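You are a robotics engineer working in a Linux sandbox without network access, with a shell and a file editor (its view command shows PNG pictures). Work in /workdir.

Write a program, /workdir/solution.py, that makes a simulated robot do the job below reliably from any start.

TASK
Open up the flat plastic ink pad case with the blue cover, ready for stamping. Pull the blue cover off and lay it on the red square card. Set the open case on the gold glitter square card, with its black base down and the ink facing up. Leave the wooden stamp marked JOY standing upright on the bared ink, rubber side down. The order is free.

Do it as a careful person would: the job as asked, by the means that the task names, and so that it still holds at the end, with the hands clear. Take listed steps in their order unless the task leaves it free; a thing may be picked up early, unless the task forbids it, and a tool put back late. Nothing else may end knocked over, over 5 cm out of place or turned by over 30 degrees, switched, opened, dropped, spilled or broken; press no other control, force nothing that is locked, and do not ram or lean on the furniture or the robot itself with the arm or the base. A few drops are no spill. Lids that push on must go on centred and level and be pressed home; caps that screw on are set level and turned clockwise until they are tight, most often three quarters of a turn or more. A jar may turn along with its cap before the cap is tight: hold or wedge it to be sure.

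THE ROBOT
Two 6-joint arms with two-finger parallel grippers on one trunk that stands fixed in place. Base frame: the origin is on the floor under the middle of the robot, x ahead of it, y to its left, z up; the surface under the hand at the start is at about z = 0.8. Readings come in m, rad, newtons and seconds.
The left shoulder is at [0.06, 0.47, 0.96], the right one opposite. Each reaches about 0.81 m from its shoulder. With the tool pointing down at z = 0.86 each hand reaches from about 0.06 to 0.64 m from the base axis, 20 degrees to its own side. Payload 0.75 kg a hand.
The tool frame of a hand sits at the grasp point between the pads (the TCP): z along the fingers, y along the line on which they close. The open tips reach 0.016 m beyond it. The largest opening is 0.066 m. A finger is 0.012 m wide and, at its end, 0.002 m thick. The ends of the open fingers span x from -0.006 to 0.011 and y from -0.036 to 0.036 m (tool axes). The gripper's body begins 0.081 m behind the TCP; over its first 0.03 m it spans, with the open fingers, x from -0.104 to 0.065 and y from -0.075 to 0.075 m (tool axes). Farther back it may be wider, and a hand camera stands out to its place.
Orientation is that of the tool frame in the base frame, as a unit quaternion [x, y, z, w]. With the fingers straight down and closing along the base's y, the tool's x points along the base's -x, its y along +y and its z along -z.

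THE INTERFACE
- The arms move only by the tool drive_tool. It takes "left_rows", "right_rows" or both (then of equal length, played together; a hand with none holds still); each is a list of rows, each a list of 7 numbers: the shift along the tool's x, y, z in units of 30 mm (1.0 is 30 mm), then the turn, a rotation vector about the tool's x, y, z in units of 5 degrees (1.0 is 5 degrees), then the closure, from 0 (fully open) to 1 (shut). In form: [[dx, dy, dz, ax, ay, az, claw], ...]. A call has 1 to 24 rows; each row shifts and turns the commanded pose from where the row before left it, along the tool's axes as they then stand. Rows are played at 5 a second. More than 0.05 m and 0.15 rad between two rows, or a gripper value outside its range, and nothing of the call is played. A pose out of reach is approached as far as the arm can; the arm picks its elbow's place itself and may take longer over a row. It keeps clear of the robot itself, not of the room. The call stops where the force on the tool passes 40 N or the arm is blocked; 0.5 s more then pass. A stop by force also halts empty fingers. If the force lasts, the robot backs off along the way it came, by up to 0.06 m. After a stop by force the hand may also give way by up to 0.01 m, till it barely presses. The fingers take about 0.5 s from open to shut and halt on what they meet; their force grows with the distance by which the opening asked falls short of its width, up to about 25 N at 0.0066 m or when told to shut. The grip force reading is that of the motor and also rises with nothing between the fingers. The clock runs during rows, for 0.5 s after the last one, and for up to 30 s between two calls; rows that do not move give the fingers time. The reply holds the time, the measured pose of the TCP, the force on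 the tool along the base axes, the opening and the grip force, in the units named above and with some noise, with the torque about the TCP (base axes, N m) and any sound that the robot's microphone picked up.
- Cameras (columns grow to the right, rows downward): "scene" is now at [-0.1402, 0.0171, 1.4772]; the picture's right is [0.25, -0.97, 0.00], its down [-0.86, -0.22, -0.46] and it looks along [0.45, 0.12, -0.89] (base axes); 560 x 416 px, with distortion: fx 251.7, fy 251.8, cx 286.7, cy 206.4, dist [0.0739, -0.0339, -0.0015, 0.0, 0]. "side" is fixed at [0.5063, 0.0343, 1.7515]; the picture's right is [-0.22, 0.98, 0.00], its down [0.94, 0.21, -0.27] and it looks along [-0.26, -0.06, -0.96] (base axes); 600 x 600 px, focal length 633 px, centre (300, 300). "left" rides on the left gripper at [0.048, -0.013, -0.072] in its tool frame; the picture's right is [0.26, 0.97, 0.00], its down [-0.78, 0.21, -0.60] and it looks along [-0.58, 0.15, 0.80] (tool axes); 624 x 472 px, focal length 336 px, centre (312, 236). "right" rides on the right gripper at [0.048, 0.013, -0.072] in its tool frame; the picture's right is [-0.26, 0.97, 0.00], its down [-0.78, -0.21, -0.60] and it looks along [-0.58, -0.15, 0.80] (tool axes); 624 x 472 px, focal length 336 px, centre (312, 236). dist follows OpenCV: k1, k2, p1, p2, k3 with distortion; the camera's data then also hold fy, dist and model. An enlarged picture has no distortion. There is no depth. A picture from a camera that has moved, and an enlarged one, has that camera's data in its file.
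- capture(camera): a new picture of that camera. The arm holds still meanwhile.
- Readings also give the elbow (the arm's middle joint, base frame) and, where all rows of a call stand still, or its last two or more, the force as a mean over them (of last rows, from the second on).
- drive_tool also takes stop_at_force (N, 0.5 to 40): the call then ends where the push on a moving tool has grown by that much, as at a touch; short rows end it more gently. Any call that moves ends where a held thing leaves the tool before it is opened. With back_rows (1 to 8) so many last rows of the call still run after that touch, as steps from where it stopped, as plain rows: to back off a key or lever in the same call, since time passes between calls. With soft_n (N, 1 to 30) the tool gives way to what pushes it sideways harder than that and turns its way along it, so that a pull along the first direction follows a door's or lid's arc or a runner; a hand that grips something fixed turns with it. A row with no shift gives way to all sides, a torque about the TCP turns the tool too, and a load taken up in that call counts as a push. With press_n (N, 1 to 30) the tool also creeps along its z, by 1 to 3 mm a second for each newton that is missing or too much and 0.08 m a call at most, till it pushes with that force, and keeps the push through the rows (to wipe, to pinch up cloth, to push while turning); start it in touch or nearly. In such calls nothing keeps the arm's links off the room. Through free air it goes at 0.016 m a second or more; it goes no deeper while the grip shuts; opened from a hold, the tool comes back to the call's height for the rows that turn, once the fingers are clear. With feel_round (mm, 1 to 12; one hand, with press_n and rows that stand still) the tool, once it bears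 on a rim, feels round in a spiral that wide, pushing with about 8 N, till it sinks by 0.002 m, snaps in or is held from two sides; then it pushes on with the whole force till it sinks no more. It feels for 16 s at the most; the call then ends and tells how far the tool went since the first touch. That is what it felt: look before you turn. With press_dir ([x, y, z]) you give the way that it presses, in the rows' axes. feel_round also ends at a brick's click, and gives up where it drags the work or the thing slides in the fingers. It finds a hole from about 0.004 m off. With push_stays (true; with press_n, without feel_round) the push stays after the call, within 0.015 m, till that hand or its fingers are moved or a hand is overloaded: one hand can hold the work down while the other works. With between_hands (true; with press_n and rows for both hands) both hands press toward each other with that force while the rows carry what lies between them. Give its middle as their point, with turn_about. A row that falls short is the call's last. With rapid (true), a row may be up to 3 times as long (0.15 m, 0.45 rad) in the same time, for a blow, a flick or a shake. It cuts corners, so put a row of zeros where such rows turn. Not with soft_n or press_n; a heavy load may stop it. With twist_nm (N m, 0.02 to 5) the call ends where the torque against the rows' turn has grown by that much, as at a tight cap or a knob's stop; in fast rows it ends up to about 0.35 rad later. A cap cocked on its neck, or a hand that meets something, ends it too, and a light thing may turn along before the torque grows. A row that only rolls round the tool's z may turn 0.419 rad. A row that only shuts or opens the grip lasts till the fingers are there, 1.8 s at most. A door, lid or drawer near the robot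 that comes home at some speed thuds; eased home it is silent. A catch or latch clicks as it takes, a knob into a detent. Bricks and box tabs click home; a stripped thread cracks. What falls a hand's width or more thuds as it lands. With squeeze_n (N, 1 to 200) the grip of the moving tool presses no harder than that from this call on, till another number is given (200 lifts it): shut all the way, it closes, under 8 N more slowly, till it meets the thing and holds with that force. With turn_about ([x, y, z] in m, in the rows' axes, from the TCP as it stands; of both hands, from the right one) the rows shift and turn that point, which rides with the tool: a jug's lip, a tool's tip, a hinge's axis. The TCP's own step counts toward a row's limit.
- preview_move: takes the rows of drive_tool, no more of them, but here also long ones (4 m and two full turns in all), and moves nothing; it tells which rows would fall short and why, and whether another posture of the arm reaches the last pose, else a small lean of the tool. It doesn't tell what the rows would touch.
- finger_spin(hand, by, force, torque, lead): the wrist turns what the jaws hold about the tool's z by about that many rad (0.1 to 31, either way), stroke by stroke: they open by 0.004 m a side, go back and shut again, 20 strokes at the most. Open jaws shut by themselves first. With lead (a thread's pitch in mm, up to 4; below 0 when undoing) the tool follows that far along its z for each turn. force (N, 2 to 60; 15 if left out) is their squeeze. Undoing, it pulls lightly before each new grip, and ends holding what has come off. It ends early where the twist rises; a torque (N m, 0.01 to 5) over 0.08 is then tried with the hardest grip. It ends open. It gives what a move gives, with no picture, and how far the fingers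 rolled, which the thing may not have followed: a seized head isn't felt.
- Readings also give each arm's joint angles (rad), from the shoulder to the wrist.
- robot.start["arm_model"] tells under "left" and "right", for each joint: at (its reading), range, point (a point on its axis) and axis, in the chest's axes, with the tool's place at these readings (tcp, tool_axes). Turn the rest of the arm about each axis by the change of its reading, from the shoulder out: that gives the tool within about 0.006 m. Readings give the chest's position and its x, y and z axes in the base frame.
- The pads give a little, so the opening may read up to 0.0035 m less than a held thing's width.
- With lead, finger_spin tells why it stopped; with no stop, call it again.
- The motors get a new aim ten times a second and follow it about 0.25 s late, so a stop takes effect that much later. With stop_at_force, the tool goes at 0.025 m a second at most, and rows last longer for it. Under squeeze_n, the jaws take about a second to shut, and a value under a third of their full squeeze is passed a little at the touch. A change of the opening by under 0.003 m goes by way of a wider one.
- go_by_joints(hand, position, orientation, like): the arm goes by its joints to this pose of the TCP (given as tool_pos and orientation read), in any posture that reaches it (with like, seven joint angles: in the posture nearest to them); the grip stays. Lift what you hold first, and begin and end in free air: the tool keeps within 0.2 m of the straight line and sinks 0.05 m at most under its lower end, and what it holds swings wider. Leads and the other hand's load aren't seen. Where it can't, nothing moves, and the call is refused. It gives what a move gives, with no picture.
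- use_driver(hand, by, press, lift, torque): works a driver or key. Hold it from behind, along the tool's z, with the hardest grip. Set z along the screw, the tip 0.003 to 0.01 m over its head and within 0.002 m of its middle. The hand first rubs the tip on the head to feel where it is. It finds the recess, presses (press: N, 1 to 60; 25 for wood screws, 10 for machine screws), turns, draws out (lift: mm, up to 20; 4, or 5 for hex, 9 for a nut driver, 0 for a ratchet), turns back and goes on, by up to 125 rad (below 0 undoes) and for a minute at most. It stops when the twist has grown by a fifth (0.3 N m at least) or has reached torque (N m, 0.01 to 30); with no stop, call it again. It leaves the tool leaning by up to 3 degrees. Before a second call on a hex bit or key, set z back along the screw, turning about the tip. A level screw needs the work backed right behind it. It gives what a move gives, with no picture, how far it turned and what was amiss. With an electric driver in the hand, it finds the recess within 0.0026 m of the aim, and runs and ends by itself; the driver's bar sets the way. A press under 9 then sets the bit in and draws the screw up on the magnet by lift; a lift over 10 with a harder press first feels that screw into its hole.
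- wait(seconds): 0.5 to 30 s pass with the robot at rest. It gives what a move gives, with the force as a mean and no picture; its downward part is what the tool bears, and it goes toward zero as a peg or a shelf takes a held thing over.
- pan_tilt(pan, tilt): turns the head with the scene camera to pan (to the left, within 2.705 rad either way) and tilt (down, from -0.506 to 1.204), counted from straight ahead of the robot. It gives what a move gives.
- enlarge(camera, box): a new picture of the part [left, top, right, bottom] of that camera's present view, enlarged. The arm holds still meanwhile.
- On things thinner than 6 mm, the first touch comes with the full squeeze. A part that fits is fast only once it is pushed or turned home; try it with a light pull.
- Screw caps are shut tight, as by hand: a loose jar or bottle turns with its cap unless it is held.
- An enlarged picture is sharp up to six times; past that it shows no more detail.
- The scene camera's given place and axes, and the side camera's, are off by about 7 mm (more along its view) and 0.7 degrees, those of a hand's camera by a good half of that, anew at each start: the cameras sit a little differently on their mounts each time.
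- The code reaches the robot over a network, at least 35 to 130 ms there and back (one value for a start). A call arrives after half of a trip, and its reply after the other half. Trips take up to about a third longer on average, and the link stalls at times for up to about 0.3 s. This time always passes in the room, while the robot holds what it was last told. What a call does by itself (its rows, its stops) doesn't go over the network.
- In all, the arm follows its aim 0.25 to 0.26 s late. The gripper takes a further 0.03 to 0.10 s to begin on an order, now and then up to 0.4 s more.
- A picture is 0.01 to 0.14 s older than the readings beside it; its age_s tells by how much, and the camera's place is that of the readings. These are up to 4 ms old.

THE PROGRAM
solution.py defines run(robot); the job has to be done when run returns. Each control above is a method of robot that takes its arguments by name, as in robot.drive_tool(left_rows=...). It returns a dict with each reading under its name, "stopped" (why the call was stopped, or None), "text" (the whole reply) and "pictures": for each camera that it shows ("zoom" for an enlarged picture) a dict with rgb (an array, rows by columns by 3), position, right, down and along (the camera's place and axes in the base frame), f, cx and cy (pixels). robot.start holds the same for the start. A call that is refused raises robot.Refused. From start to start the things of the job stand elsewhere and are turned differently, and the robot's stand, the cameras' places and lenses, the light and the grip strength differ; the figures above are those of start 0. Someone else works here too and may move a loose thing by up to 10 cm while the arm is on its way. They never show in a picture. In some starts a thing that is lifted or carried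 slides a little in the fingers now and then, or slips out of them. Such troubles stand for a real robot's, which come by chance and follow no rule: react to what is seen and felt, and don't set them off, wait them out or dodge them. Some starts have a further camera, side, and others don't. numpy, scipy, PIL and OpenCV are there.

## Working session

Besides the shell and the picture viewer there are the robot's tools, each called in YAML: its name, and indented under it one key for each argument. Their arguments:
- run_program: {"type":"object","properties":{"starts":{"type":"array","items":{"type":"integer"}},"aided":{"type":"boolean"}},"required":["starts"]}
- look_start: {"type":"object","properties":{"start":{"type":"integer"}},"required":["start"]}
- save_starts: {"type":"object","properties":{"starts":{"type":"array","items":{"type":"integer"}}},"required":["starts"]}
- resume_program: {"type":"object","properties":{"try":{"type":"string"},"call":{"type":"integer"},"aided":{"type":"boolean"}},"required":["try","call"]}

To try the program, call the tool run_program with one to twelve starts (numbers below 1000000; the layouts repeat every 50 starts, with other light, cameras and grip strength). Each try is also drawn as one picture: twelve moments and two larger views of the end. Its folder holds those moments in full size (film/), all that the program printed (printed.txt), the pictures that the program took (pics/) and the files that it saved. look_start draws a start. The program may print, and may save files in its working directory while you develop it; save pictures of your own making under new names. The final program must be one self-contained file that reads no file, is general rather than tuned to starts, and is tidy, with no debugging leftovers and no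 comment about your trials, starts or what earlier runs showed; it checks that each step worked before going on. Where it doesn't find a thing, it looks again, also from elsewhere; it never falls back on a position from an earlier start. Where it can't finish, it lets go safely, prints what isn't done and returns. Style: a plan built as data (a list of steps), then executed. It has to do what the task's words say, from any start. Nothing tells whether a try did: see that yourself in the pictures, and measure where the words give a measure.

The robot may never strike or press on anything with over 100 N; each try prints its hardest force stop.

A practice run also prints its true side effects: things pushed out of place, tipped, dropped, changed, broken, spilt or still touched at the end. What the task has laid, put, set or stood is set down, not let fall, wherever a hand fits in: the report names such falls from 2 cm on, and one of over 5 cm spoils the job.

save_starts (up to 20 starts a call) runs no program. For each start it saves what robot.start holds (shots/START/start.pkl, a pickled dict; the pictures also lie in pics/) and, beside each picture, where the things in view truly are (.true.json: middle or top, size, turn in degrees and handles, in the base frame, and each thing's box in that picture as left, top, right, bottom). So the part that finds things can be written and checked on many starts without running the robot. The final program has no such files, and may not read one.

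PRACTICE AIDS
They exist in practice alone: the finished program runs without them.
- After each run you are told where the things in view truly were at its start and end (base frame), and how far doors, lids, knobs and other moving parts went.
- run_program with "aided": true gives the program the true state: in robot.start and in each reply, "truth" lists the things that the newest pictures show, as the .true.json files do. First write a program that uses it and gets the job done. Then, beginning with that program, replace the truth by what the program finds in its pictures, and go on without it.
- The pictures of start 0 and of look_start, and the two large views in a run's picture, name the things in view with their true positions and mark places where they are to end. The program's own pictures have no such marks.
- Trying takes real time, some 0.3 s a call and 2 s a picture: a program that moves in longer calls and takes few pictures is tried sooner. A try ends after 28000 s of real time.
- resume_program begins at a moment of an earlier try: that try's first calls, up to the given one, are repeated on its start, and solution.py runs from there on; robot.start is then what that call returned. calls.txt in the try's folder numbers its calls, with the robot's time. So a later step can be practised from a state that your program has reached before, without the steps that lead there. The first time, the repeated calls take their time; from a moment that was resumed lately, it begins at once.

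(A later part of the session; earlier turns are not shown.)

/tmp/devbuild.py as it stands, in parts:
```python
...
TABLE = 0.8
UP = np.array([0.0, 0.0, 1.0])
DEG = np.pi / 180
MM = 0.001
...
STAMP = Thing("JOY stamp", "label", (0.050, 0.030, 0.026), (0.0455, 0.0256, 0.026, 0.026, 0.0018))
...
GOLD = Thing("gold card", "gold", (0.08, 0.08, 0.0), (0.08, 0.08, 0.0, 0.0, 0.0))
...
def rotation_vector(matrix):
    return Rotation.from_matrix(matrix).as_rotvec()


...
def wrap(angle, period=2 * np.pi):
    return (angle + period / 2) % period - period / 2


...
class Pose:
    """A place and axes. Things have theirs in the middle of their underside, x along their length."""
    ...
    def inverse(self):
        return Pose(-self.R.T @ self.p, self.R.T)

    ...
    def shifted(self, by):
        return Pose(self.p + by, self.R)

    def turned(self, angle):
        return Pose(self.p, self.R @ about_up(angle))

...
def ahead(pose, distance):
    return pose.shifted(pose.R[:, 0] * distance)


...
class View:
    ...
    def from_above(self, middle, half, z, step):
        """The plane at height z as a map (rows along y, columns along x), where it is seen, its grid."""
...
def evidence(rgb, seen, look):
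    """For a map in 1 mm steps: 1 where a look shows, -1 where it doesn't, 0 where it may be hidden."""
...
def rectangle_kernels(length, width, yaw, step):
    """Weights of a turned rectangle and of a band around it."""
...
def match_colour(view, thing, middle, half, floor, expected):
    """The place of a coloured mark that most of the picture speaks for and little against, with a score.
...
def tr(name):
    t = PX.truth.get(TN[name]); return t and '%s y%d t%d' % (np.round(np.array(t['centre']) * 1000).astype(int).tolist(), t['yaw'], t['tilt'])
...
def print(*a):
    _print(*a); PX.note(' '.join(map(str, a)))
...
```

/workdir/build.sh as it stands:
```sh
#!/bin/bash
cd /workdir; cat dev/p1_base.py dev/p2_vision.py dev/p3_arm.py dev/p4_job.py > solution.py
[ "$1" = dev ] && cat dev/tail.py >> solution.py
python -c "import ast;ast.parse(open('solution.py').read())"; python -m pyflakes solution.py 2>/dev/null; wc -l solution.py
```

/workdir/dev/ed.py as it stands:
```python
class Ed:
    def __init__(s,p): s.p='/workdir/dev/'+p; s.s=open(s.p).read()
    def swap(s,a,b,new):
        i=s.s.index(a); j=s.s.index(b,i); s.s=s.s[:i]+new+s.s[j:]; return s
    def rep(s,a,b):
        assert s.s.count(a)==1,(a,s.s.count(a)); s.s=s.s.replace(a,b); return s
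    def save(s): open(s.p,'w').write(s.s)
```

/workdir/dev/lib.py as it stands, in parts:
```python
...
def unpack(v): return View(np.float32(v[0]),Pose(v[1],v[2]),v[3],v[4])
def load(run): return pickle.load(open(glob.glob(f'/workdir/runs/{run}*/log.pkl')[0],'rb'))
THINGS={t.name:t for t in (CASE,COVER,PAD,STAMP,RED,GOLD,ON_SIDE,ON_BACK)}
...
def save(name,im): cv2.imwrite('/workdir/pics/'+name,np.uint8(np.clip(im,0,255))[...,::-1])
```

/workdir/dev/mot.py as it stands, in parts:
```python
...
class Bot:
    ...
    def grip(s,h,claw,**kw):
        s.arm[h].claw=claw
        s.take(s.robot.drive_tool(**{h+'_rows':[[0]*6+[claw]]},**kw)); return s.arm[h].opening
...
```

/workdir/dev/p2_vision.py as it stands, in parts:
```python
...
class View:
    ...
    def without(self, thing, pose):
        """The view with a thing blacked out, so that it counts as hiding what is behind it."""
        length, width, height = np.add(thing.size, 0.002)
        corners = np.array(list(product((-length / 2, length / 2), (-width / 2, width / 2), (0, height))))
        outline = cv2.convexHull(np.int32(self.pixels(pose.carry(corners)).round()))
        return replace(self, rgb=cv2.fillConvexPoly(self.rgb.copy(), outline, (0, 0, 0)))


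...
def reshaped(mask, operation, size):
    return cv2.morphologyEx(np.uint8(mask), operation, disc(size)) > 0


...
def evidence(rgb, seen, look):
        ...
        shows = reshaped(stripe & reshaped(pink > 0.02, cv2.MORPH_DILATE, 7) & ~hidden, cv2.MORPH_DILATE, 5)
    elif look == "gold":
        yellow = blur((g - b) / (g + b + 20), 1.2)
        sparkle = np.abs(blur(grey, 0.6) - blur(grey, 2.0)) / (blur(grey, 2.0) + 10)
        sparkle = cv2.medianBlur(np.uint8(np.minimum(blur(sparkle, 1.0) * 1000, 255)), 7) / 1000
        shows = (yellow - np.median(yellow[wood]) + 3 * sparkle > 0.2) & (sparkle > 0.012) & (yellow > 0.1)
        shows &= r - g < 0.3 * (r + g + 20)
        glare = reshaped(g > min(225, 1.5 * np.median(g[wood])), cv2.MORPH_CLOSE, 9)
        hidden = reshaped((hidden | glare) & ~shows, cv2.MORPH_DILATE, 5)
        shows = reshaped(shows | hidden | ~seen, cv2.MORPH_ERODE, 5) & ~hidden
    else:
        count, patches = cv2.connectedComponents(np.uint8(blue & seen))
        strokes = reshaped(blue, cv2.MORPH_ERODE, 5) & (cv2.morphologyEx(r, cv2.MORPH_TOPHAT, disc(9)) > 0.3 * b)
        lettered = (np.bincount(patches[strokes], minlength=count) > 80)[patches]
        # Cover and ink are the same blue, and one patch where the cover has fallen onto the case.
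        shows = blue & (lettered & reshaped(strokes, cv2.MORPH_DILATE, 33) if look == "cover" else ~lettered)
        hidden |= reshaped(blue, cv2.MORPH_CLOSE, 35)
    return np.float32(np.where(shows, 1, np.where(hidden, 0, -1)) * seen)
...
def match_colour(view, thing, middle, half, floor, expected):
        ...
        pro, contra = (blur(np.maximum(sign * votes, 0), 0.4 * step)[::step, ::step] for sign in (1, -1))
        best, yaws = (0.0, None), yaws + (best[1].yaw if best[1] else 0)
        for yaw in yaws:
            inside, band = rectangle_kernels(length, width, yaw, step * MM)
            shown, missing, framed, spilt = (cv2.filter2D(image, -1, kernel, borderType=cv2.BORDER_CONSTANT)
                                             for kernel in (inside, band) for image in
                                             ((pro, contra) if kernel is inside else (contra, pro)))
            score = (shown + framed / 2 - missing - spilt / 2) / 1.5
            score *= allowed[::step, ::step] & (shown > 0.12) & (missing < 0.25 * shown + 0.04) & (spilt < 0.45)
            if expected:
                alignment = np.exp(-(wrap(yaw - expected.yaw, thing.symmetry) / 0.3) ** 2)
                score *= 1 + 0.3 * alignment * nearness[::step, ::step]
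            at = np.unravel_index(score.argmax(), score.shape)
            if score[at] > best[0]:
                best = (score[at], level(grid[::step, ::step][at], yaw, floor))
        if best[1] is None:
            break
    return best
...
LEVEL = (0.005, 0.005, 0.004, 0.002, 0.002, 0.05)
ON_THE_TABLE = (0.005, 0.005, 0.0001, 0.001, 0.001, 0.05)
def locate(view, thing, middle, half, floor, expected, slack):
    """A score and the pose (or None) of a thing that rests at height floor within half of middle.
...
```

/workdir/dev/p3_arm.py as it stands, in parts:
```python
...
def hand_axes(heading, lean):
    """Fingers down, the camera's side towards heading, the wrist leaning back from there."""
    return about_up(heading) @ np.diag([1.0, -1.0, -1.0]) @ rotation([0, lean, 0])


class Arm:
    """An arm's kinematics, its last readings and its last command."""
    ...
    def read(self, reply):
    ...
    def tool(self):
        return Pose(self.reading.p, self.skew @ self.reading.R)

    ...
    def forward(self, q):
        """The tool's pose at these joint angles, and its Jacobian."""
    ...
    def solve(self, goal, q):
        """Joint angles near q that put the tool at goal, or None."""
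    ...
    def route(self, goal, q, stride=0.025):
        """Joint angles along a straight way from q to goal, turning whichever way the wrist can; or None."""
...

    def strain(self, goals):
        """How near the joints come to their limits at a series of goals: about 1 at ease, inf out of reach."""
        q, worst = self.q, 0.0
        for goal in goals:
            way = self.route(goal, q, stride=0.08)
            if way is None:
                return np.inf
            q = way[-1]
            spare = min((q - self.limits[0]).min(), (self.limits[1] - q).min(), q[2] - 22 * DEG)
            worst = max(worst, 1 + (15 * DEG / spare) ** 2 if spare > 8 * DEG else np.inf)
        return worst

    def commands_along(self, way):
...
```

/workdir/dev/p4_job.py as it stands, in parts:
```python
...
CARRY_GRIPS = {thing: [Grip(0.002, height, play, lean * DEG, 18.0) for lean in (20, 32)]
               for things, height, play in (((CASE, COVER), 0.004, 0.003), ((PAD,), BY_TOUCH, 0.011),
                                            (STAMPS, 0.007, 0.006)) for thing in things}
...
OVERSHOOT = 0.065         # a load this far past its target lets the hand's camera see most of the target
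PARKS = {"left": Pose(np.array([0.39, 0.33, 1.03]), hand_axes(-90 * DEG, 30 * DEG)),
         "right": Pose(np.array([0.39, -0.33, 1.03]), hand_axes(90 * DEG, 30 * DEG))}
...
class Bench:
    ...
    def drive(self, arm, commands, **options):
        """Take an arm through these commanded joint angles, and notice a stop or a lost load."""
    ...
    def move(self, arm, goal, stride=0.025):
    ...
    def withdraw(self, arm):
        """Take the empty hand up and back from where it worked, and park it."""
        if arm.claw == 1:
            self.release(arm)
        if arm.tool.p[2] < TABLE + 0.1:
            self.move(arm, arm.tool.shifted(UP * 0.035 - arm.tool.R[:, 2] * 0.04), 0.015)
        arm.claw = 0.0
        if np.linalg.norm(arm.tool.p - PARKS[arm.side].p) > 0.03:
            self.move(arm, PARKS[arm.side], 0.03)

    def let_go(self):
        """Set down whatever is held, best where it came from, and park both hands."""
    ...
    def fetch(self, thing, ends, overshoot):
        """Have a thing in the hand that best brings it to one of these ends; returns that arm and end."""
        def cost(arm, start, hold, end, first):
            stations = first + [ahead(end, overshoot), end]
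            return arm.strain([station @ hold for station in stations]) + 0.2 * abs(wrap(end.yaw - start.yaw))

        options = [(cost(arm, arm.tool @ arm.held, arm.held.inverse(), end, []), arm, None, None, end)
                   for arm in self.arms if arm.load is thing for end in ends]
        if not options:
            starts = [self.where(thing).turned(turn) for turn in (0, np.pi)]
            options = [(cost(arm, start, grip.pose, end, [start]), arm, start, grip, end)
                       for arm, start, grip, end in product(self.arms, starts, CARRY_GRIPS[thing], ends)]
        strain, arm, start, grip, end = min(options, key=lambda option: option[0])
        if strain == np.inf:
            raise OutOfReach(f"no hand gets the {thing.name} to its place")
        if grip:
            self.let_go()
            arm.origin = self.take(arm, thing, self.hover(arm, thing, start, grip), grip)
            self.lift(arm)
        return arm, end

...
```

```bash
cd /workdir; grep -E "^ *[0-9]+ " runs/038_start205/trace.txt | awk '$1>=200 && $1<=224' | cut -c1-100;  grep -E "^ *[0-9]+ " runs/038_start205/trace.txt | awk '$1>=268 && $1<=279' | cut -c1-100; cat dev/lib.py; grep -c "does not come to rest" runs/0[23][0-9]*/printed.txt | grep -v ":0"
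```

```text
200   r 10 rows -> [ 451.4 -194.3  886.5] op 66.0 F [-10.2  -8.5   2.2] | other z 1031.8 op 66.0 
201 SEE r JOY stamp [ 465.  -196.5  797.2] yaw 38.0 tilt [1.9 1.6] | off [ 5.3 -6.2 -2.8] | true [46
202   r  4 rows -> [ 459.1 -194.9  850.4] op 48.0 F [-10.4  -7.    3.8] | other z 1031.9 op 66.0 
203   r  1 rows -> [ 459.1 -196.1  849.4] op 48.0 F [ 8.4  5.9 -8.2] | other z 1031.9 op 66.0 
204   r  1 rows -> [ 458.8 -194.1  847. ] op 48.0 F [0.1 0.7 5.3] | other z 1032.0 op 66.0 
205 SEE r JOY stamp [ 467.  -194.   797.2] yaw 39.9 tilt [ 0.2 -1.3] | off [-1.  -0.5 -0.5] | true [
206   r  1 rows -> [ 458.5 -191.6  849.1] op 48.0 F [ 1.4  2.3 -8.9] | other z 1032.0 op 66.0 
207   r  1 rows -> [ 458.3 -195.8  850.2] op 48.0 F [13.1  9.6 -4.9] | other z 1032.1 op 66.0 
208   r  1 rows -> [ 458.4 -196.2  850.2] op 48.0 F [11.6  9.7 -4.9] | other z 1032.1 op 66.0 
209   r  1 rows -> [ 458.4 -197.5  849.7] op 48.0 F [12.2  6.6 -7. ] | other z 1032.1 op 66.0 
210   r  1 rows -> [ 458.4 -195.3  847.4] op 48.0 F [2.8 2.1 7.1] | other z 1032.2 op 66.0 
211 SEE r JOY stamp [ 466.6 -194.4  797.5] yaw 40.0 tilt [ 0.7 -0.3] | off [-0.6  0.7  0.3] | true [
212   r  1 rows -> [ 457.5 -192.8  849.7] op 48.0 F [-0.5 -0.6 -9.7] | other z 1032.2 op 66.0 
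213   r  1 rows -> [ 458.6 -195.7  851. ] op 48.0 F [ 0.5  1.8 -9.9] | other z 1032.2 op 66.0 
214   r  1 rows -> [ 458.6 -197.2  850.6] op 48.0 F [ 9.7  5.7 -7. ] | other z 1032.3 op 66.0 
215   r  1 rows -> [ 457.2 -194.1  848.3] op 48.0 F [1.6 1.  6.3] | other z 1032.3 op 66.0 
216   r  1 rows -> [ 458.1 -195.9  846. ] op 48.0 F [0.9 1.4 6. ] | other z 1032.3 op 66.0 
217 SEE r JOY stamp [ 467.2 -194.5  797.2] yaw 40.0 tilt [-0.1 -0.9] | off [-0.1  0.1 -0.4] | true [
218   r  1 rows -> [ 458.3 -193.1  848.4] op 48.0 F [  0.6  -0.2 -10.9] | other z 1032.6 op 66.0 
219   r  1 rows -> [ 458.3 -195.9  849.6] op 48.0 F [13.4  8.5 -6.2] | other z 1032.6 op 66.0 
220   r  1 rows -> [ 458.4 -197.1  849. ] op 48.0 F [13.1  7.6 -6.1] | other z 1032.6 op 66.0 
221   r  1 rows -> [ 456.8 -198.1  848.1] op 48.0 F [ 5.   4.  -9.7] | other z 1032.7 op 66.0 
222   r  1 rows -> [ 455.2 -195.1  845.7] op 48.0 F [0.5 0.3 7.7] | other z 1032.7 op 66.0 
223 SEE r JOY stamp [ 466.9 -194.7  797.6] yaw 40.0 tilt [0.3 0.4] | off [-0.1  0.5  0.4] | true [46
224   r  1 rows -> [ 454.4 -192.3  847.7] op 48.0 F [ -1.1  -0.6 -10.1] | other z 1032.7 op 66.0 
268   r  9 rows -> [ 456.4 -195.5  886. ] op 66.0 F [-10.8  -8.4   2.2] | other z 1031.1 op 66.0 
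269 SEE r JOY stamp [ 469.1 -196.6  797.7] yaw 39.9 tilt [0.2 0.7] | off [ 5.7 -3.8 -2.3] | true [46
270   r  4 rows -> [ 458.5 -195.1  850.2] op 48.0 F [0.6 0.4 6.1] | other z 1031.3 op 66.0 
271   r  1 rows -> [ 461.7 -199.6  849.7] op 48.0 F [14.3  9.6 -5. ] | other z 1031.3 op 66.0 
272   r  1 rows -> [ 461.9 -198.3  847.1] op 48.0 F [ 0.9 -0.1  4.7] | other z 1031.4 op 66.0 
273 SEE r JOY stamp [ 467.3 -194.3  797.1] yaw 40.1 tilt [-0.5 -1.3] | off [-2.1  1.3 -0.6] | true [
274   r  3 rows -> [ 459.5 -197.6  823. ] op 48.0 F [3.  1.3 7. ] | other z 1031.4 op 66.0 
275   r  1 rows -> [ 459.4 -198.6  819.9] op 48.0 F [2.9 1.6 6.2] | other z 1031.5 op 66.0 
276   r  1 rows -> [ 459.1 -200.3  818.5] op 48.0 F [1.9 1.1 5.3] | other z 1031.5 op 66.0 
277 SEE r JOY stamp [ 465.8 -194.   797.4] yaw 40.2 tilt [-0.5  1.8] | off [-1.1  1.4  0.5] | true [
278   r  3 rows -> [ 459.7 -201.4  818.2] op 29.1 F [-1.9 -1.7  4.3] | other z 1031.6 op 66.0 
279   r  4 rows -> [ 460.9 -199.1  856.8] op 0.0 F [4.9 1.5 1.6] | other z 1031.6 op 66.0 t: 451.5
279 Trouble: stopped in row 4 (right hand): the held thing left the tool; the commanded pose is now 
import pickle,sys,glob,time,re
for _f in ('p1_base','p2_vision'): exec(open(f'/workdir/dev/{_f}.py').read())
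np.set_printoptions(precision=1,suppress=True,linewidth=200)
def unpack(v): return View(np.float32(v[0]),Pose(v[1],v[2]),v[3],v[4])
def load(run): return pickle.load(open(glob.glob(f'/workdir/runs/{run}*/log.pkl')[0],'rb'))
THINGS={t.name:t for t in (CASE,COVER,PAD,STAMP,RED,GOLD,ON_SIDE,ON_BACK)}
TN = {'closed case': 'blue ink pad', 'open case': 'blue ink pad', 'blue cover': 'blue ink pad lid', 'JOY stamp': 'joy stamp', 'stamp on its side': 'joy stamp', 'stamp on its back': 'joy stamp', 'red card': 'red square card', 'gold card': 'gold glitter card'}
def save(name,im): cv2.imwrite('/workdir/pics/'+name,np.uint8(np.clip(im,0,255))[...,::-1])
runs/021_start2/printed.txt:7
runs/023_start2/printed.txt:4
runs/024_start2/printed.txt:2
runs/027_start68/printed.txt:1
runs/029_start104/printed.txt:1
runs/029_start106/printed.txt:6
runs/038_start205/printed.txt:1
```

```bash
cd /workdir; cat > dev/goldview.py <<'EOF'
import sys; sys.path.insert(0,'/workdir/dev')
from lib import *
out=[]
for a in sys.argv[1:]:
    run,n=a.split(':')
    for e in load(run):
        if e[0]=='head' and e[1]==int(n):
            c=np.array(e[3]['open case'][0][:2])
            v,m,h=min(e[2][:3],key=lambda x:np.linalg.norm(np.array(x[1])-c)); v=unpack(v)
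            rgb,seen,grid=v.from_above(np.array(m),np.add((h,h),0.06),TABLE,MM)
            ev=evidence(rgb,seen,'gold')
            r,cc=np.argwhere(np.abs(grid[...,:2]-c).max(axis=2)<0.6*MM)[0]
            s=np.s_[max(r-70,0):r+70,max(cc-70,0):cc+70]
            im=np.hstack([rgb[s],np.repeat(((ev[s]+1)*127)[...,None],3,2)])
            out.append(cv2.resize(im,(840,420),interpolation=cv2.INTER_NEAREST))
            print(a,match_colour(v,GOLD,np.array(m),np.array((h,h)),TABLE,None)[0])
save('m.png',np.vstack(out))
EOF
python dev/goldview.py 038_start205:175 038_start218:132; grep -c HEAD.*stamp runs/038*/trace.txt; for f in runs/0{29,31,38}*/trace.txt; do a=$(grep -c "HEAD JOY" $f); b=$(grep -c "HEAD gold" $f); c=$(grep -c "HEAD red" $f); [ $a != $b -o $a != $c ] && echo $f $a $b $c; done
```

```text
038_start205:175 0.0
038_start218:132 0.4720943
runs/038_start201/trace.txt:5
runs/038_start205/trace.txt:15
runs/038_start210/trace.txt:5
runs/038_start214/trace.txt:6
runs/038_start218/trace.txt:5
runs/038_start221/trace.txt:6
runs/038_start223/trace.txt:5
runs/038_start225/trace.txt:6
runs/038_start227/trace.txt:4
runs/038_start228/trace.txt:5
runs/038_start229/trace.txt:5
runs/038_start275/trace.txt:6
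runs/031_start119/trace.txt 7 7 9
runs/038_start205/trace.txt 15 9 15
```

View /workdir/pics/m.png

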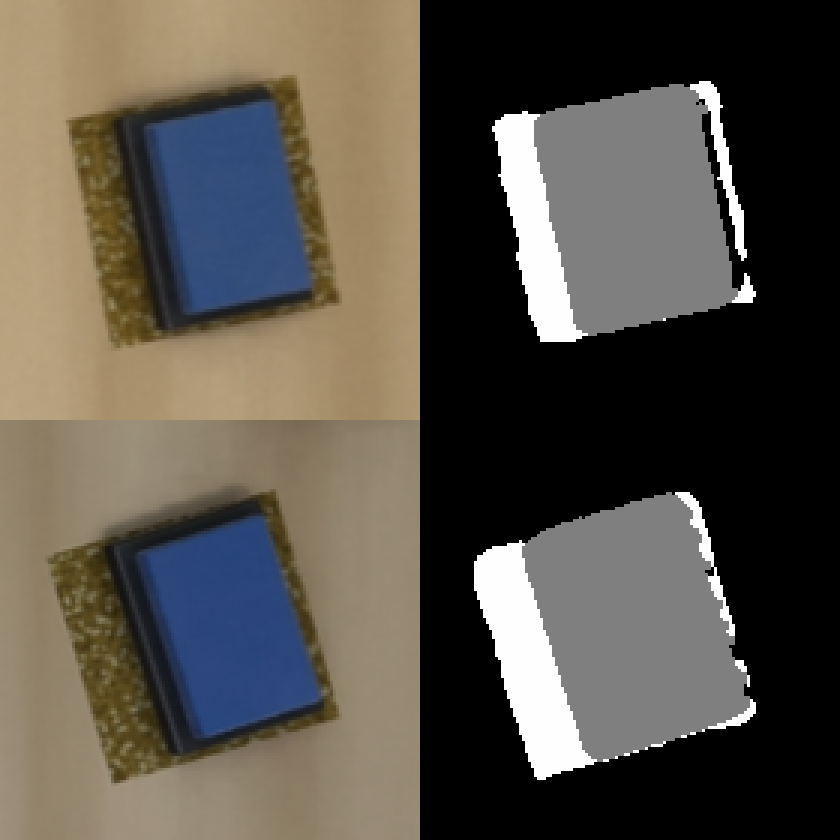

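```bash
cd /workdir; nproc; cat > dev/goldreg.py <<'EOF'
import sys; sys.path.insert(0,'/workdir/dev')
from lib import *
from multiprocessing import Pool
cv2.setNumThreads(1)
def job(run):
    res=[]; last=None
    for e in load(run):
        if e[0]=='head' and len(e[2])==3 and 'gold glitter card' in e[4]:
            t=e[4]['gold glitter card']; c=np.array(t['centre'][:2])
            vs=[(unpack(v),m,h) for v,m,h in e[2]]
            for nm in ('JOY stamp','blue cover'):
                if nm in e[3]: vs=[(v.without(THINGS[nm],Pose(*e[3][nm])),m,h) for v,m,h in vs]
            s,p=max((locate(v,GOLD,m,h,TABLE,last,ON_THE_TABLE) for v,m,h in vs),key=lambda x:x[0])
            if p is not None:
                if last is None: first=p.p[:2]-c
                last=p
            res.append((run,'head',e[1],s,np.nan if p is None else np.linalg.norm(p.p[:2]-c-first)*1000))
        if e[0]=='hand' and e[3]=='gold card':
            v=unpack(e[2]); g=Pose(*e[4]); ld=e[5][2]
            if ld: v=v.without(THINGS[ld[0]],Pose(ld[1],ld[2]))
            s,p=locate(v,GOLD,g.p,0.12,g.p[2],g,LEVEL)
            res.append((run,'hand',e[1],s,np.nan if p is None or e[6] is None else np.linalg.norm(p.p[:2]-e[6][0][:2])*1000))
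    return res
runs=[f.split('/')[-2] for r in sys.argv[1:] for f in sorted(glob.glob(f'/workdir/runs/{r}_*/log.pkl'))]
with Pool(4) as P: R=sum(P.map(job,runs),[])
for k in ('head','hand'):
    r=[x for x in R if x[1]==k]; err=np.array([x[4] for x in r]); sc=np.array([x[3] for x in r])
    print(k,len(r),'missed',[(x[0],x[2]) for x in r if np.isnan(x[4])],'score',np.percentile(sc,[2,10,50]).round(2).tolist(),'err',np.nanpercentile(err,[50,90,99,100]).round(1),[(x[0],x[2],round(x[4])) for x in r if x[4]>5])
EOF
time python dev/goldreg.py 029 031 038; cp dev/p2_vision.py /tmp/p2_before.py; cd dev; python - <<'EOF'
from ed import Ed
Ed('p2_vision.py').rep('''        hidden = reshaped((hidden | glare) & ~shows, cv2.MORPH_DILATE, 5)
''','''        fringe = reshaped(blue, cv2.MORPH_DILATE, 5)
        hidden = reshaped((hidden | glare | fringe) & ~shows, cv2.MORPH_DILATE, 5)
''').save()
EOF
cd ..; python dev/goldreg.py 029 031 038
```

```text
2
head 200 missed [('031_start119', 167), ('038_start205', 175), ('038_start205', 243), ('038_start205', 288)] score [0.45, 0.52, 0.95] err [0.  1.  2.2 2.2] []
hand 33 missed [] score [0.45, 0.55, 0.67] err [0. 0. 0. 0.] []
head 200 missed [('031_start119', 167), ('038_start205', 175), ('038_start205', 243), ('038_start205', 288)] score [0.45, 0.52, 0.95] err [0.  1.  2.2 2.2] []
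hand 33 missed [] score [0.45, 0.55, 0.67] err [0. 0. 0. 0.] []
real	1m57.263s
user	3m43.374s
sys	0m3.779s
```

```bash
cd /workdir; cat > dev/golddbg.py <<'EOF'
import sys; sys.path.insert(0,'/workdir/dev')
from lib import *
out=[]
for a in sys.argv[1:]:
    run,n=a.split(':'); L=load(run)
    g=[Pose(*e[3]['gold card']) for e in L if e[0]=='head' and 'gold card' in e[3]][0]
    for e in L:
        if e[0]=='head' and e[1]==int(n):
            c=g.p[:2]
            v,m,h=min(e[2][:3],key=lambda x:np.linalg.norm(np.array(x[1])-c)); v=unpack(v)
            rgb,seen,grid=v.from_above(np.array(m),np.add((h,h),0.06),TABLE,MM)
            ev=evidence(rgb,seen,'gold')
            r,cc=np.argwhere(np.abs(grid[...,:2]-c).max(axis=2)<0.6*MM)[0]
            ins,band=rectangle_kernels(.08,.08,g.yaw,MM)
            f=lambda im,k: cv2.filter2D(im,-1,k)[r,cc]
            pro,con=np.maximum(ev,0),np.maximum(-ev,0)
            print(a,'shown %.3f missing %.3f framed %.3f spilt %.3f'%(f(pro,ins),f(con,ins),f(con,band),f(pro,band)), match_colour(v,GOLD,np.array(m),np.array((h,h)),TABLE,g)[0])
            s=np.s_[max(r-70,0):r+70,max(cc-70,0):cc+70]
            im=np.hstack([rgb[s],np.repeat(((ev[s]+1)*127)[...,None],3,2)])
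            out.append(cv2.resize(im,(560,280),interpolation=cv2.INTER_NEAREST))
save('m.png',np.vstack(out))
EOF
python dev/golddbg.py 038_start205:175 031_start119:167 038_start218:166
```

```text
038_start205:175 shown 0.214 missing 0.109 framed 1.000 spilt 0.000 0.0
031_start119:167 shown 0.072 missing 0.012 framed 0.578 spilt 0.020 0.0
038_start218:166 shown 0.313 missing 0.153 framed 0.938 spilt 0.042 0.0
```

View /workdir/pics/m.png

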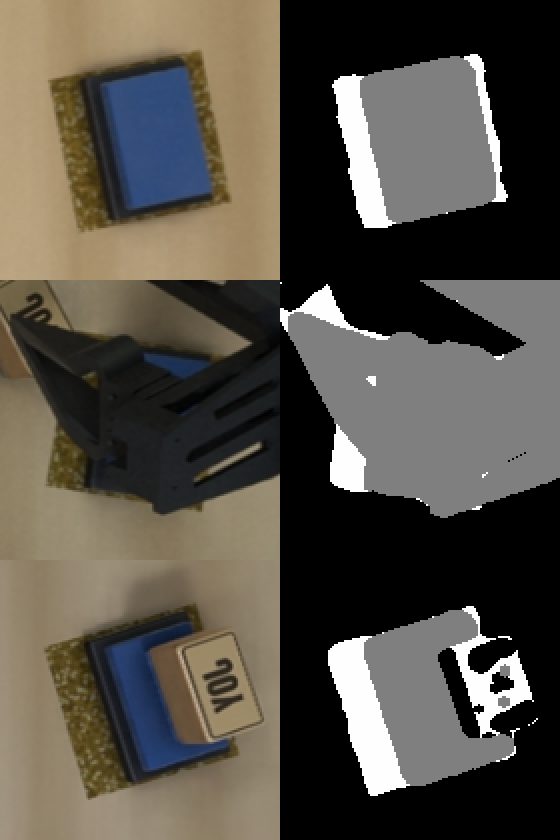

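```bash
cd /workdir/dev; python - <<'EOF'
from ed import Ed
Ed('p2_vision.py').rep('''            score *= allowed[::step, ::step] & (shown > 0.12) & (missing < 0.25 * shown + 0.04) & (spilt < 0.45)
''','''            score *= allowed[::step, ::step] & (shown > 0.12) & (spilt < 0.45)
            score *= missing < 0.25 * shown + 0.04 + 0.05 * nearness[::step, ::step]
''').save()
EOF
cd ..; python dev/goldreg.py 038; grep -E "^ *[0-9]+ " runs/031_start119/trace.txt | awk '$1>=150 && $1<=200' | grep -v "HEAD [brog]" | cut -c1-150
```

```text
head 67 missed [] score [0.48, 0.52, 0.95] err [0.  1.  2.2 2.2] []
hand 12 missed [] score [0.45, 0.55, 0.64] err [0. 0. 0. 0.] []
150 SEE r JOY stamp [ 280.6 -175.7  799.7] yaw 21.2 tilt [ 0.9 -1.3] | off [-2.9  0.1 -1.2] | true [283, -187, 813] y-159 t0
151   r  3 rows -> [ 273.6 -177.8  827.4] op 48.1 F [-0.6  3.2  4.1] | other z 1028.8 op 65.9 
152   r  1 rows -> [ 273.7 -179.8  824.7] op 48.1 F [0.6 4.  5.7] | other z 1028.8 op 65.9 
153   r  1 rows -> [ 273.3 -181.   821.9] op 48.1 F [-0.1  3.7  4.5] | other z 1028.7 op 65.9 
154 SEE r JOY stamp [ 278.9 -176.6  799.2] yaw 21.4 tilt [-0.   0.1] | off [-2.5  0.3 -0.6] | true [283, -187, 813] y-159 t0
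155   r  3 rows -> [ 273.3 -181.4  821.6] op 29.2 F [0.2 0.6 5.6] | other z 1028.7 op 65.9 
156   r  4 rows -> [ 273.3 -182.5  859.2] op 29.2 F [ 0.3 -2.5 -9.9] | other z 1028.7 op 65.9 
157 SEE r JOY stamp None | off None | true [283, -189, 835] y-159 t0
158 SEE r JOY stamp [ 280.6 -179.6  821.9] yaw 21.3 tilt [-0.3 -0.5] | off [ 1.6 -1.9 -5.9] | true [283, -189, 835] y-159 t0
159   r 24 rows -> [ 307.2 -111.5  861.2] op 29.0 F [ -9.  -18.1  -0.4] | other z 1028.7 op 65.9 
160   r 24 rows -> [323.2 -78.7 860.3] op 9.9 F [12.7 18.9  1. ] | other z 1028.6 op 65.9 t: 217.6
160 Trouble: stopped in row 13 (right hand): the held thing left the tool; the commanded pose is now the measured one; the JOY stamp has left the righ
161   r  1 rows -> [323.  -78.7 858. ] op 0.0 F [15.1 21.9 -0.9] | other z 1028.6 op 65.9 
162   r  3 rows -> [322.7 -78.7 857.3] op 65.9 F [14.7 22.7 -0.5] | other z 1028.6 op 65.9 
180   l 13 rows -> [ 392.    55.9 1027.2] op 65.9 F [-12.5  13.6  -6.2] | other z 862.3 op 65.9 t: 270.4
182   l 10 rows -> [ 390.5  332.1 1026.2] op 65.9 F [14.8 -2.4  1.2] | other z 862.3 op 65.9 
183   l  3 rows -> [ 391.8  264.1 1028.2] op 65.9 F [-11.7   5.   -3.4] | other z 862.4 op 65.9 
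185   l  3 rows -> [ 390.3  329.9 1027.8] op 65.9 F [14.6 -3.1  0.5] | other z 862.4 op 65.9 
186   r 24 rows -> [ 380.6 -196.6 1008.9] op 65.9 F [17.1  8.5  3.6] | other z 1027.9 op 65.9 
187   r  4 rows -> [ 390.5 -217.6 1032.4] op 65.9 F [16.2  8.   3.5] | other z 1027.9 op 65.9 
189   r  4 rows -> [ 391.  -332.4 1031.5] op 65.9 F [16.7  3.1  2.4] | other z 1028.0 op 65.9 
190   r 15 rows -> [ 391.    21.7 1031.3] op 65.9 F [-18.4 -21.   -9. ] | other z 1028.3 op 65.9 
192   r 12 rows -> [ 389.2 -323.1 1031.3] op 65.9 F [14.7  2.7  1.1] | other z 1028.5 op 65.9 
192 HEAD JOY stamp [321.5 -81.3 800. ] yaw 56.8 tilt [-0. -0.] | true [313, -81, 813] y62 t0
192 Step: stand the JOY stamp on the ink
193   r 12 rows -> [318.  -79.6 888.7] op 65.9 F [ -7.1 -12.1   2.8] | other z 1030.5 op 65.9 
194 SEE r JOY stamp [312.9 -75.9 794.6] yaw 60.7 tilt [-0.5  1. ] | off [-9.9 -2.  -5.4] | true [313, -81, 813] y62 t0
195   r  4 rows -> [305.3 -82.6 846.2] op 48.1 F [2.6 3.7 6.7] | other z 1030.6 op 65.9 
196   r  1 rows -> [305.2 -82.8 843.1] op 48.1 F [-0.5  0.7  6.4] | other z 1030.6 op 65.9 
197 SEE r JOY stamp [309.6 -75.1 796. ] yaw 57.2 tilt [-0.4  1. ] | off [-3.  -1.2  1.3] | true [313, -81, 813] y62 t0
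198   r  2 rows -> [304.5 -83.9 820.9] op 48.1 F [2.5 0.1 5.6] | other z 1030.7 op 65.9 
199   r  1 rows -> [304.3 -83.8 817.1] op 48.1 F [1.7 0.6 6.7] | other z 1030.7 op 65.9 
200 SEE r JOY stamp [308.2 -74.5 796.8] yaw 57.3 tilt [-0.3 -0.5] | off [-1.  -0.2  0.7] | true [313, -81, 813] y62 t0
```

```bash
cd /workdir; grep -E " (2[0-4]) rows" runs/0{28,29,31,33,38}*/trace.txt | cut -c6-110 | awk '{print}' | head -40; grep -h "can't get" runs/0[23]*/printed.txt | sort | uniq -c; grep -E "^ *[0-9]+ " runs/031_start119/trace.txt | awk '$1>=138 && $1<=150' | cut -c1-130; python - <<'EOF'
import pickle,glob,numpy as np
s=pickle.load(open(glob.glob('/workdir/shots/*/start.pkl')[0],'rb'))
print(np.round(np.degrees(s['arm_model']['right']['range'])))
EOF
```

```text
028_start101/trace.txt:131   r 24 rows -> [ 322.  -186.2  941.3] op 65.9 F [-12.1 -13.1  -1.2] | other z 
028_start101/trace.txt:157   r 24 rows -> [ 383.9 -240.2  987.9] op 65.9 F [20.1  9.   1.4] | other z 102
028_start107/trace.txt:161   r 21 rows -> [374.3  26.3 859. ] op 29.4 F [ -9.8 -13.3   2.8] | other z 104
029_start102/trace.txt:111   r 24 rows -> [ 345.7 -226.3  964.5] op 65.9 F [-12.5 -11.8  -1.6] | other z 
029_start102/trace.txt:112   r 24 rows -> [ 298.1 -129.4  894.1] op 65.9 F [ 6.1 14.6 -2.3] | other z 102
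029_start102/trace.txt:127   r 24 rows -> [ 339.3 -234.5  988.7] op 65.6 F [-14.3 -11.2  -5. ] | other z 
029_start102/trace.txt:134   r 24 rows -> [ 343.9 -230.9  960.7] op 65.6 F [3.5 2.8 6. ] | other z 1028.1
029_start102/trace.txt:135   r 24 rows -> [ 294.1 -131.2  897. ] op 65.6 F [ 7.  15.2 -2.6] | other z 102
029_start102/trace.txt:148   r 24 rows -> [318.4 -72.2 860. ] op 29.2 F [-10.  -19.7  -0.5] | other z 102
029_start102/trace.txt:149   r 24 rows -> [348.9 -32.2 851.3] op 29.2 F [20.9 24.4 -2.2] | other z 1027.9
029_start102/trace.txt:150   r 21 rows -> [378.    2.1 850.4] op 29.2 F [15.1 17.4 -3.9] | other z 1027.9
031_start111/trace.txt:153   r 23 rows -> [460.1 -44.5 851.3] op 29.0 F [ 9.2  7.1 -5.8] | other z 1039.0
031_start112/trace.txt:106   r 20 rows -> [311.2 130.6 880.5] op 65.6 F [-11.2 -25.   -0.8] | other z 103
031_start112/trace.txt:139   r 23 rows -> [ 341.3 -153.5  886.5] op 66.0 F [-13.5 -14.2   0.1] | other z 
031_start115/trace.txt:134   r 24 rows -> [ 382.4 -268.9  962.8] op 66.0 F [-13.8  -8.9  -1. ] | other z 
031_start115/trace.txt:135   r 24 rows -> [ 371.2 -211.7  894.1] op 66.0 F [ 6.9 13.5 -3. ] | other z 102
031_start115/trace.txt:143   r 24 rows -> [ 376.6 -276.1  979.3] op 66.0 F [17.8 12.  -0.2] | other z 102
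031_start115/trace.txt:163   r 24 rows -> [356.9  12.9 845.3] op 29.3 F [ -9.9 -14.2   3.5] | other z 102
031_start119/trace.txt:129   r 20 rows -> [ 301.5 -117.8  884.9] op 65.9 F [-13.2 -15.   -1.1] | other z 
031_start119/trace.txt:142   r 24 rows -> [ 336.4 -265.5  964.6] op 65.9 F [-1.5 -2.2  4.3] | other z 102
031_start119/trace.txt:143   r 24 rows -> [ 284.3 -194.9  901.2] op 65.9 F [ 4.7 13.8 -2.9] | other z 102
031_start119/trace.txt:159   r 24 rows -> [ 307.2 -111.5  861.2] op 29.0 F [ -9.  -18.1  -0.4] | other z 
031_start119/trace.txt:160   r 24 rows -> [323.2 -78.7 860.3] op 9.9 F [12.7 18.9  1. ] | other z 1028.6 
031_start119/trace.txt:186   r 24 rows -> [ 380.6 -196.6 1008.9] op 65.9 F [17.1  8.5  3.6] | other z 102
031_start156/trace.txt: 45   r 22 rows -> [358.1  -1.5 881.1] op 66.0 F [1.3 0.1 5.6] | other z 915.8 op 
038_start223/trace.txt:115   r 24 rows -> [ 390.8 -205.8  953.7] op 66.0 F [-17.1 -14.7  -2.2] | other z 
038_start223/trace.txt:116   r 21 rows -> [390.4 -98.6 882.1] op 66.0 F [12.1 18.4 -3. ] | other z 1039.6
038_start223/trace.txt:145   r 24 rows -> [ 348.5 -230.   991.3] op 66.0 F [18.1  8.9  3.5] | other z 104
      1 Trouble: the left hand can't get to [0.3 0.1 0.8]
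      1 Trouble: the right hand can't get to [0.4 0.2 0.9]
141 HEAD JOY stamp [ 282.2 -183.3  800. ] yaw -159.3 tilt [0. 0.] | true [283, -187, 813] y-159 t0
141 HEAD blue cover [394.7 341.  800. ] yaw 113.0 tilt [0. 0.] | true [394, 346, 806] y-67 t0
141 HEAD open case [382.6 -31.  800. ] yaw 98.4 tilt [0. 0.] | true [383, -31, 807] y-82 t0
141 HEAD red card [394. 342. 800.] yaw 23.0 tilt [0. 0.] | true [394, 347, 800] y-157 t0
141 HEAD gold card [379. -31. 800.] yaw 10.0 tilt [0. 0.] | true [381, -32, 800] y100 t0
141 Step: stand the JOY stamp on the ink
142   r 24 rows -> [ 336.4 -265.5  964.6] op 65.9 F [-1.5 -2.2  4.3] | other z 1028.9 op 65.9 
143   r 24 rows -> [ 284.3 -194.9  901.2] op 65.9 F [ 4.7 13.8 -2.9] | other z 1028.9 op 65.9 
144   r  4 rows -> [ 274.6 -183.7  889.9] op 65.9 F [ 3.7 13.9 -3.1] | other z 1028.8 op 65.9 
145 SEE r JOY stamp [ 279.3 -174.9  800.7] yaw 22.4 tilt [ 2.6 -0.5] | off [-3.3  9.8  0.7] | true [283, -187, 813] y-159 t0
146   r  4 rows -> [ 274.4 -177.5  856.1] op 48.1 F [-1.1  1.4  4.3] | other z 1028.8 op 65.9 
147   r  1 rows -> [ 275.6 -177.6  854.5] op 48.1 F [-1.5  3.4  6.6] | other z 1028.8 op 65.9 
148   r  1 rows -> [ 275.1 -178.9  851.9] op 48.1 F [-1.   4.2  6.2] | other z 1028.8 op 65.9 
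149   r  1 rows -> [ 275.7 -178.7  849.4] op 48.1 F [-0.5  3.3  5.9] | other z 1028.8 op 65.9 
150 SEE r JOY stamp [ 280.6 -175.7  799.7] yaw 21.2 tilt [ 0.9 -1.3] | off [-2.9  0.1 -1.2] | true [283, -187, 813] y-159 t0
[[-175.  175.]
 [-104.   70.]
 [   0.    0.]
 [   2.  178.]
 [-175.  175.]
 [-105.  126.]
 [-175.  175.]]
```

```bash
cd /workdir; cat > dev/plan_test.py <<'EOF'
import pickle,glob,sys
for _f in ('p1_base','p2_vision','p3_arm','p4_job'): exec(open(f'/workdir/dev/{_f}.py').read())
s=pickle.load(open(sorted(glob.glob('/workdir/shots/*/start.pkl'))[0],'rb'))
arms=[Arm(s,x) for x in ('left','right')]
for a in arms: a.q=a.route(PARKS[a.side],a.q)[-1]
def opts(thing,start,target,sym):
    R=[]
    for a,t,g,u in product(arms,(0,np.pi),CARRY_GRIPS[thing],np.arange(0,6,sym)):
        st=start.turned(t); en=target.turned(u); stations=[x@g.pose for x in (st,ahead(en,OVERSHOOT),en)]
        c=a.strain(stations)
        if c<np.inf:
            q=a.q; tr=[]
            for x in stations:
                w=a.route(x,q,0.08); tr.append(round((w[-1][5]-q[5])/DEG)); q=w[-1]
            R.append((round(c+0.2*abs(wrap(en.yaw-st.yaw)),2),round(c,2),a.side[0],round(st.yaw/DEG),round(en.yaw/DEG),round(g.lean/DEG),tr[:2]))
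    return sorted(R)
if __name__=='__main__':
    for run in ('031_start119','029_start102','031_start115','028_start101','038_start223'):
        L=pickle.load(open(f'/workdir/runs/{run}/log.pkl','rb'))
        H=[e[3] for e in L if e[0]=='head' and 'open case' in e[3] and 'gold card' in e[3] and 'JOY stamp' in e[3]]
        h=[h for h in H if np.linalg.norm(h['open case'][0]-h['gold card'][0])<0.012][0]
        print(run,'stamp',*opts(STAMP,Pose(*h['JOY stamp']),Pose(*h['open case']),np.pi)[:5],sep='\n   ')
EOF
python dev/plan_test.py | sed 's/np.float64//g'
```

```text
031_start119
   stamp
   ((1.64), (1.31), 'r', -168, 98, 32, [-61, 80])
   ((1.72), (1.42), 'r', 12, 98, 20, [-198, 234])
   ((1.75), (1.42), 'r', -168, 98, 20, [-58, 94])
029_start102
   stamp
   ((1.51), (1.21), 'r', 12, 96, 32, [-165, 180])
   ((1.55), (1.25), 'r', 12, 96, 20, [-195, 229])
   ((1.59), (1.25), 'r', -168, 96, 20, [-57, 92])
   ((1.6), (1.26), 'r', -168, 96, 32, [-60, 75])
   ((2.16), (1.87), 'r', -168, -84, 20, [-57, -72])
031_start115
   stamp
   ((1.66), (1.35), 'r', -171, 102, 20, [-66, 100])
   ((1.68), (1.35), 'r', 9, 102, 20, [-213, 247])
   ((1.74), (1.43), 'r', -171, 102, 32, [-67, 84])
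   ((4.22), (3.92), 'r', 9, -78, 20, [-213, 81])
   ((4.24), (3.92), 'r', -171, -78, 20, [-66, -66])
028_start101
   stamp
   ((1.54), (1.45), 'r', 112, 138, 20, [7, -15])
   ((1.58), (1.49), 'r', -68, -42, 20, [-132, -38])
   ((1.69), (1.6), 'r', 112, 138, 32, [-15, -2])
   ((1.8), (1.7), 'r', -68, -42, 32, [-129, -33])
   ((1.98), (1.45), 'r', -68, 138, 20, [-132, 125])
038_start223
   stamp
   ((1.25), (1.19), 'r', -23, -40, 20, [-179, 24])
   ((1.31), (1.25), 'r', -23, -40, 32, [-165, 19])
   ((1.41), (1.35), 'r', 157, 140, 20, [-34, 31])
   ((1.67), (1.61), 'r', 157, 140, 32, [-38, 19])
   ((1.75), (1.19), 'r', -23, 140, 20, [-179, 175])
```

```bash
cd /workdir/dev; python - <<'EOF'
from ed import Ed
Ed('p3_arm.py').rep('''    def strain(self, goals):
        """How near the joints come to their limits at a series of goals: about 1 at ease, inf out of reach."""
        q, worst = self.q, 0.0
''','''    def strain(self, goals, per_turn=0.0):
        """How near the joints come to their limits at a series of goals: about 1 at ease, inf out of reach.

        Each radian that the wrist rolls on the way adds per_turn.
        """
        q, worst, rolled = self.q, 0.0, 0.0
''').rep('''            q = way[-1]
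            spare =''','''            q, rolled = way[-1], rolled + abs(way[-1][5] - q[5])
            spare =''').rep('''        return worst
''','''        return worst + per_turn * rolled
''').save()
Ed('p4_job.py').rep('''        def cost(arm, start, hold, end, first):
            stations = first + [ahead(end, overshoot), end]
            return arm.strain([station @ hold for station in stations]) + 0.2 * abs(wrap(end.yaw - start.yaw))

        options = [(cost(arm, arm.tool @ arm.held, arm.held.inverse(), end, []), arm, None, None, end)
''','''        def cost(arm, hold, end, *start):
            return arm.strain([station @ hold for station in (*start, ahead(end, overshoot), end)], per_turn=0.15)

        options = [(cost(arm, arm.held.inverse(), end), arm, None, None, end)
''').rep('''cost(arm, start, grip.pose, end, [start])''','''cost(arm, grip.pose, end, start)''').rep('''        if arm.tool.p[2] < TABLE + 0.1:
            self.move(arm, arm.tool.shifted(UP * 0.035 - arm.tool.R[:, 2] * 0.04), 0.015)
''','''        if arm.tool.p[2] < TABLE + 0.1:
            back = UP * 0.035 - arm.tool.R[:, 2] * 0.04
            if arm.route(arm.tool.shifted(back), arm.q) is not None:
                self.move(arm, arm.tool.shifted(back), 0.015)
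            else:                                     # the wrist is at a limit: go by shoulder and elbow alone
                self.drive(arm, [arm.aim_q + np.r_[np.linalg.solve(arm.forward(arm.q)[1][:3, :3], back), 0, 0, 0]])
''').save()
EOF
cd ..; ./build.sh dev
```

```text
1193 solution.py
```

resume_program:
  try: "031_start119"
  call: 162
  aided: true

```text
start 119: the program ran to its end; ended at 269 s after 46 calls; force stops 0; side effects: none; picture: runs/039_start119/film.png
truly, at the start (base frame, m): blue ink pad middle [0.42, 0.07, 0.807], turned -90.0 degrees; red square card middle [0.394, 0.347, 0.8], turned -157.0 degrees; gold glitter card middle [0.383, -0.032, 0.8], turned 100.0 degrees; joy stamp middle [0.297, -0.127, 0.813], turned -167.0 degrees; blue ink pad lid middle [0.42, 0.07, 0.812], turned -90.0 degrees; small acrylic block middle [0.562, 0.042, 0.809], turned -75.0 degrees; large acrylic block middle [0.505, 0.325, 0.806], turned -82.0 degrees; medium silver snowflake middle [0.577, 0.053, 0.804], turned -88.0 degrees; teal sparkle pen middle [0.477, -0.314, 0.806], turned 92.0 degrees; silver sparkle pen middle [0.514, -0.318, 0.806], turned 95.0 degrees; glue nozzle middle [0.617, 0.062, 0.816], turned -5.0 degrees; small silver snowflake middle [0.619, 0.083, 0.804], turned -67.0 degrees; fine-tip glue bottle middle [0.614, 0.022, 0.816], turned -5.0 degrees; white card panel middle [0.618, 0.045, 0.804], turned -129.0 degrees; teal pen cap middle [0.479, -0.37, 0.806], turned 92.0 degrees; grid paper pad middle [0.624, 0.039, 0.802], turned -90.0 degrees
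truly, at the end (base frame, m): blue ink pad middle [0.385, -0.033, 0.807], turned -82.0 degrees; red square card middle [0.394, 0.347, 0.8], turned -157.0 degrees; gold glitter card middle [0.381, -0.032, 0.8], turned 100.0 degrees; joy stamp middle [0.388, -0.035, 0.827], turned 98.0 degrees; blue ink pad lid middle [0.394, 0.346, 0.806], turned -67.0 degrees; teal sparkle pen middle [0.477, -0.314, 0.806], turned 92.0 degrees; teal pen cap middle [0.479, -0.37, 0.806], turned 92.0 degrees; large acrylic block middle [0.505, 0.325, 0.806], turned -82.0 degrees; silver sparkle pen middle [0.514, -0.318, 0.806], turned 95.0 degrees; silver pen cap middle [0.519, -0.374, 0.806], turned 95.0 degrees; gold sparkle pen middle [0.551, -0.322, 0.806], turned 98.0 degrees; gold pen cap middle [0.558, -0.377, 0.806], turned 98.0 degrees; white background card middle [0.52, 0.45, 0.8], turned -94.0 degrees; medium snowflake die middle [0.495, -0.475, 0.8], turned -90.0 degrees; wax picker middle [0.585, -0.297, 0.804], turned -3.0 degrees; red stopper pin middle [0.548, -0.195, 0.802], turned -165.0 degrees
Step: stand the JOY stamp on the ink
All done.
RESULT blue ink pad lid [ 0. -1.  6.] yaw 0 tilt 0
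RESULT blue ink pad [ 4. -1.  7.] yaw -2 tilt 0
RESULT joy stamp [ 3. -2. 20.] yaw 0 tilt 0
```

```bash
cd /workdir; head -14 runs/039_start119/trace.txt | cut -c1-130; head -8 runs/039_start119/calls.txt; python - <<'EOF'
import pickle,glob,sys,numpy as np
sys.argv=['x']
sys.path.insert(0,'dev')
from plan_test import *
# retreat fallback on a pose with the wrist on its limit
a=arms[1]
for heading in range(70,0,-4):
    w=a.route(Pose(np.array([0.32,-0.08,0.857]),hand_axes(heading*DEG,20*DEG)),a.q)
    if w is None or abs(w[-1][5]-a.q[5])>2.5: break
    a.q=w[-1]
t=a.forward(a.q)[0]; back=UP*0.035-t.R[:,2]*0.04
print(heading,np.round(a.q/DEG), 'route',a.route(t.shifted(back),a.q) is not None)
q=a.q+np.r_[np.linalg.solve(a.forward(a.q)[1][:3,:3],back),0,0,0]
print(np.round(back*1000),np.round((a.forward(q)[0].p-t.p)*1000),np.round(rotation_vector(a.forward(q)[0].R@t.R.T)/DEG), a.route(PARKS['right'],q) is not None)
EOF
```

```text
  4   r  2 rows -> [327.4 -68.2 900.2] op 65.9 F [-1.9 -3.6 -7.7] | other z 1027.8 op 65.9 
  5   r 24 rows -> [ 386.  -319.3 1020.4] op 65.9 F [15.5  3.3  2.4] | other z 1027.0 op 65.9 
  6   r  1 rows -> [ 388.8 -330.7 1026.2] op 65.9 F [15.6  2.6  3.3] | other z 1026.8 op 65.9 
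 12 HEAD JOY stamp [312.3 -78.2 800. ] yaw 61.1 tilt [0. 0.] | true [313, -81, 813] y62 t0
 12 HEAD open case [382.7 -31.  800. ] yaw 98.4 tilt [0. 0.] | true [383, -31, 807] y-82 t0
 12 HEAD blue cover [394.8 341.  800. ] yaw 113.0 tilt [0. 0.] | true [394, 346, 806] y-67 t0
 12 HEAD red card [394. 342. 800.] yaw 23.0 tilt [0. 0.] | true [394, 347, 800] y-157 t0
 12 HEAD gold card [379. -31. 800.] yaw 10.0 tilt [0. 0.] | true [381, -32, 800] y100 t0
 12 Step: stand the JOY stamp on the ink
 13   l 18 rows -> [315.6 -66.4 872.6] op 65.9 F [-12.3  19.1   0.7] | other z 1026.1 op 65.9 
 14 SEE l JOY stamp [311.6 -79.  794. ] yaw -117.5 tilt [1.8 0.3] | off [-0.7 -0.8 -6. ] | true [313, -81, 813] y62 t0
 15   l  3 rows -> [317.  -67.1 837.6] op 47.9 F [-0.1 -1.   5. ] | other z 1026.2 op 65.9 
 16   l  2 rows -> [317.2 -68.1 838.7] op 47.9 F [-2.4  1.7 -7.8] | other z 1026.3 op 65.9 
 17   l  2 rows -> [317.8 -70.5 841.1] op 47.9 F [ 6.5 -6.5 -5.6] | other z 1026.4 op 65.9 
1 0.1 s capture
2 4.2 s drive_tool
3 4.3 s capture
4 4.4 s capture
5 8.6 s drive_tool
6 8.7 s capture
7 9.9 s pan_tilt
8 10.0 s capture
58 [ 55.  20. 106.   4.  34. 170.] route True
[ -6. -12.  73.] [-10. -17.  69.] [ 6. -4. -0.] True
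```

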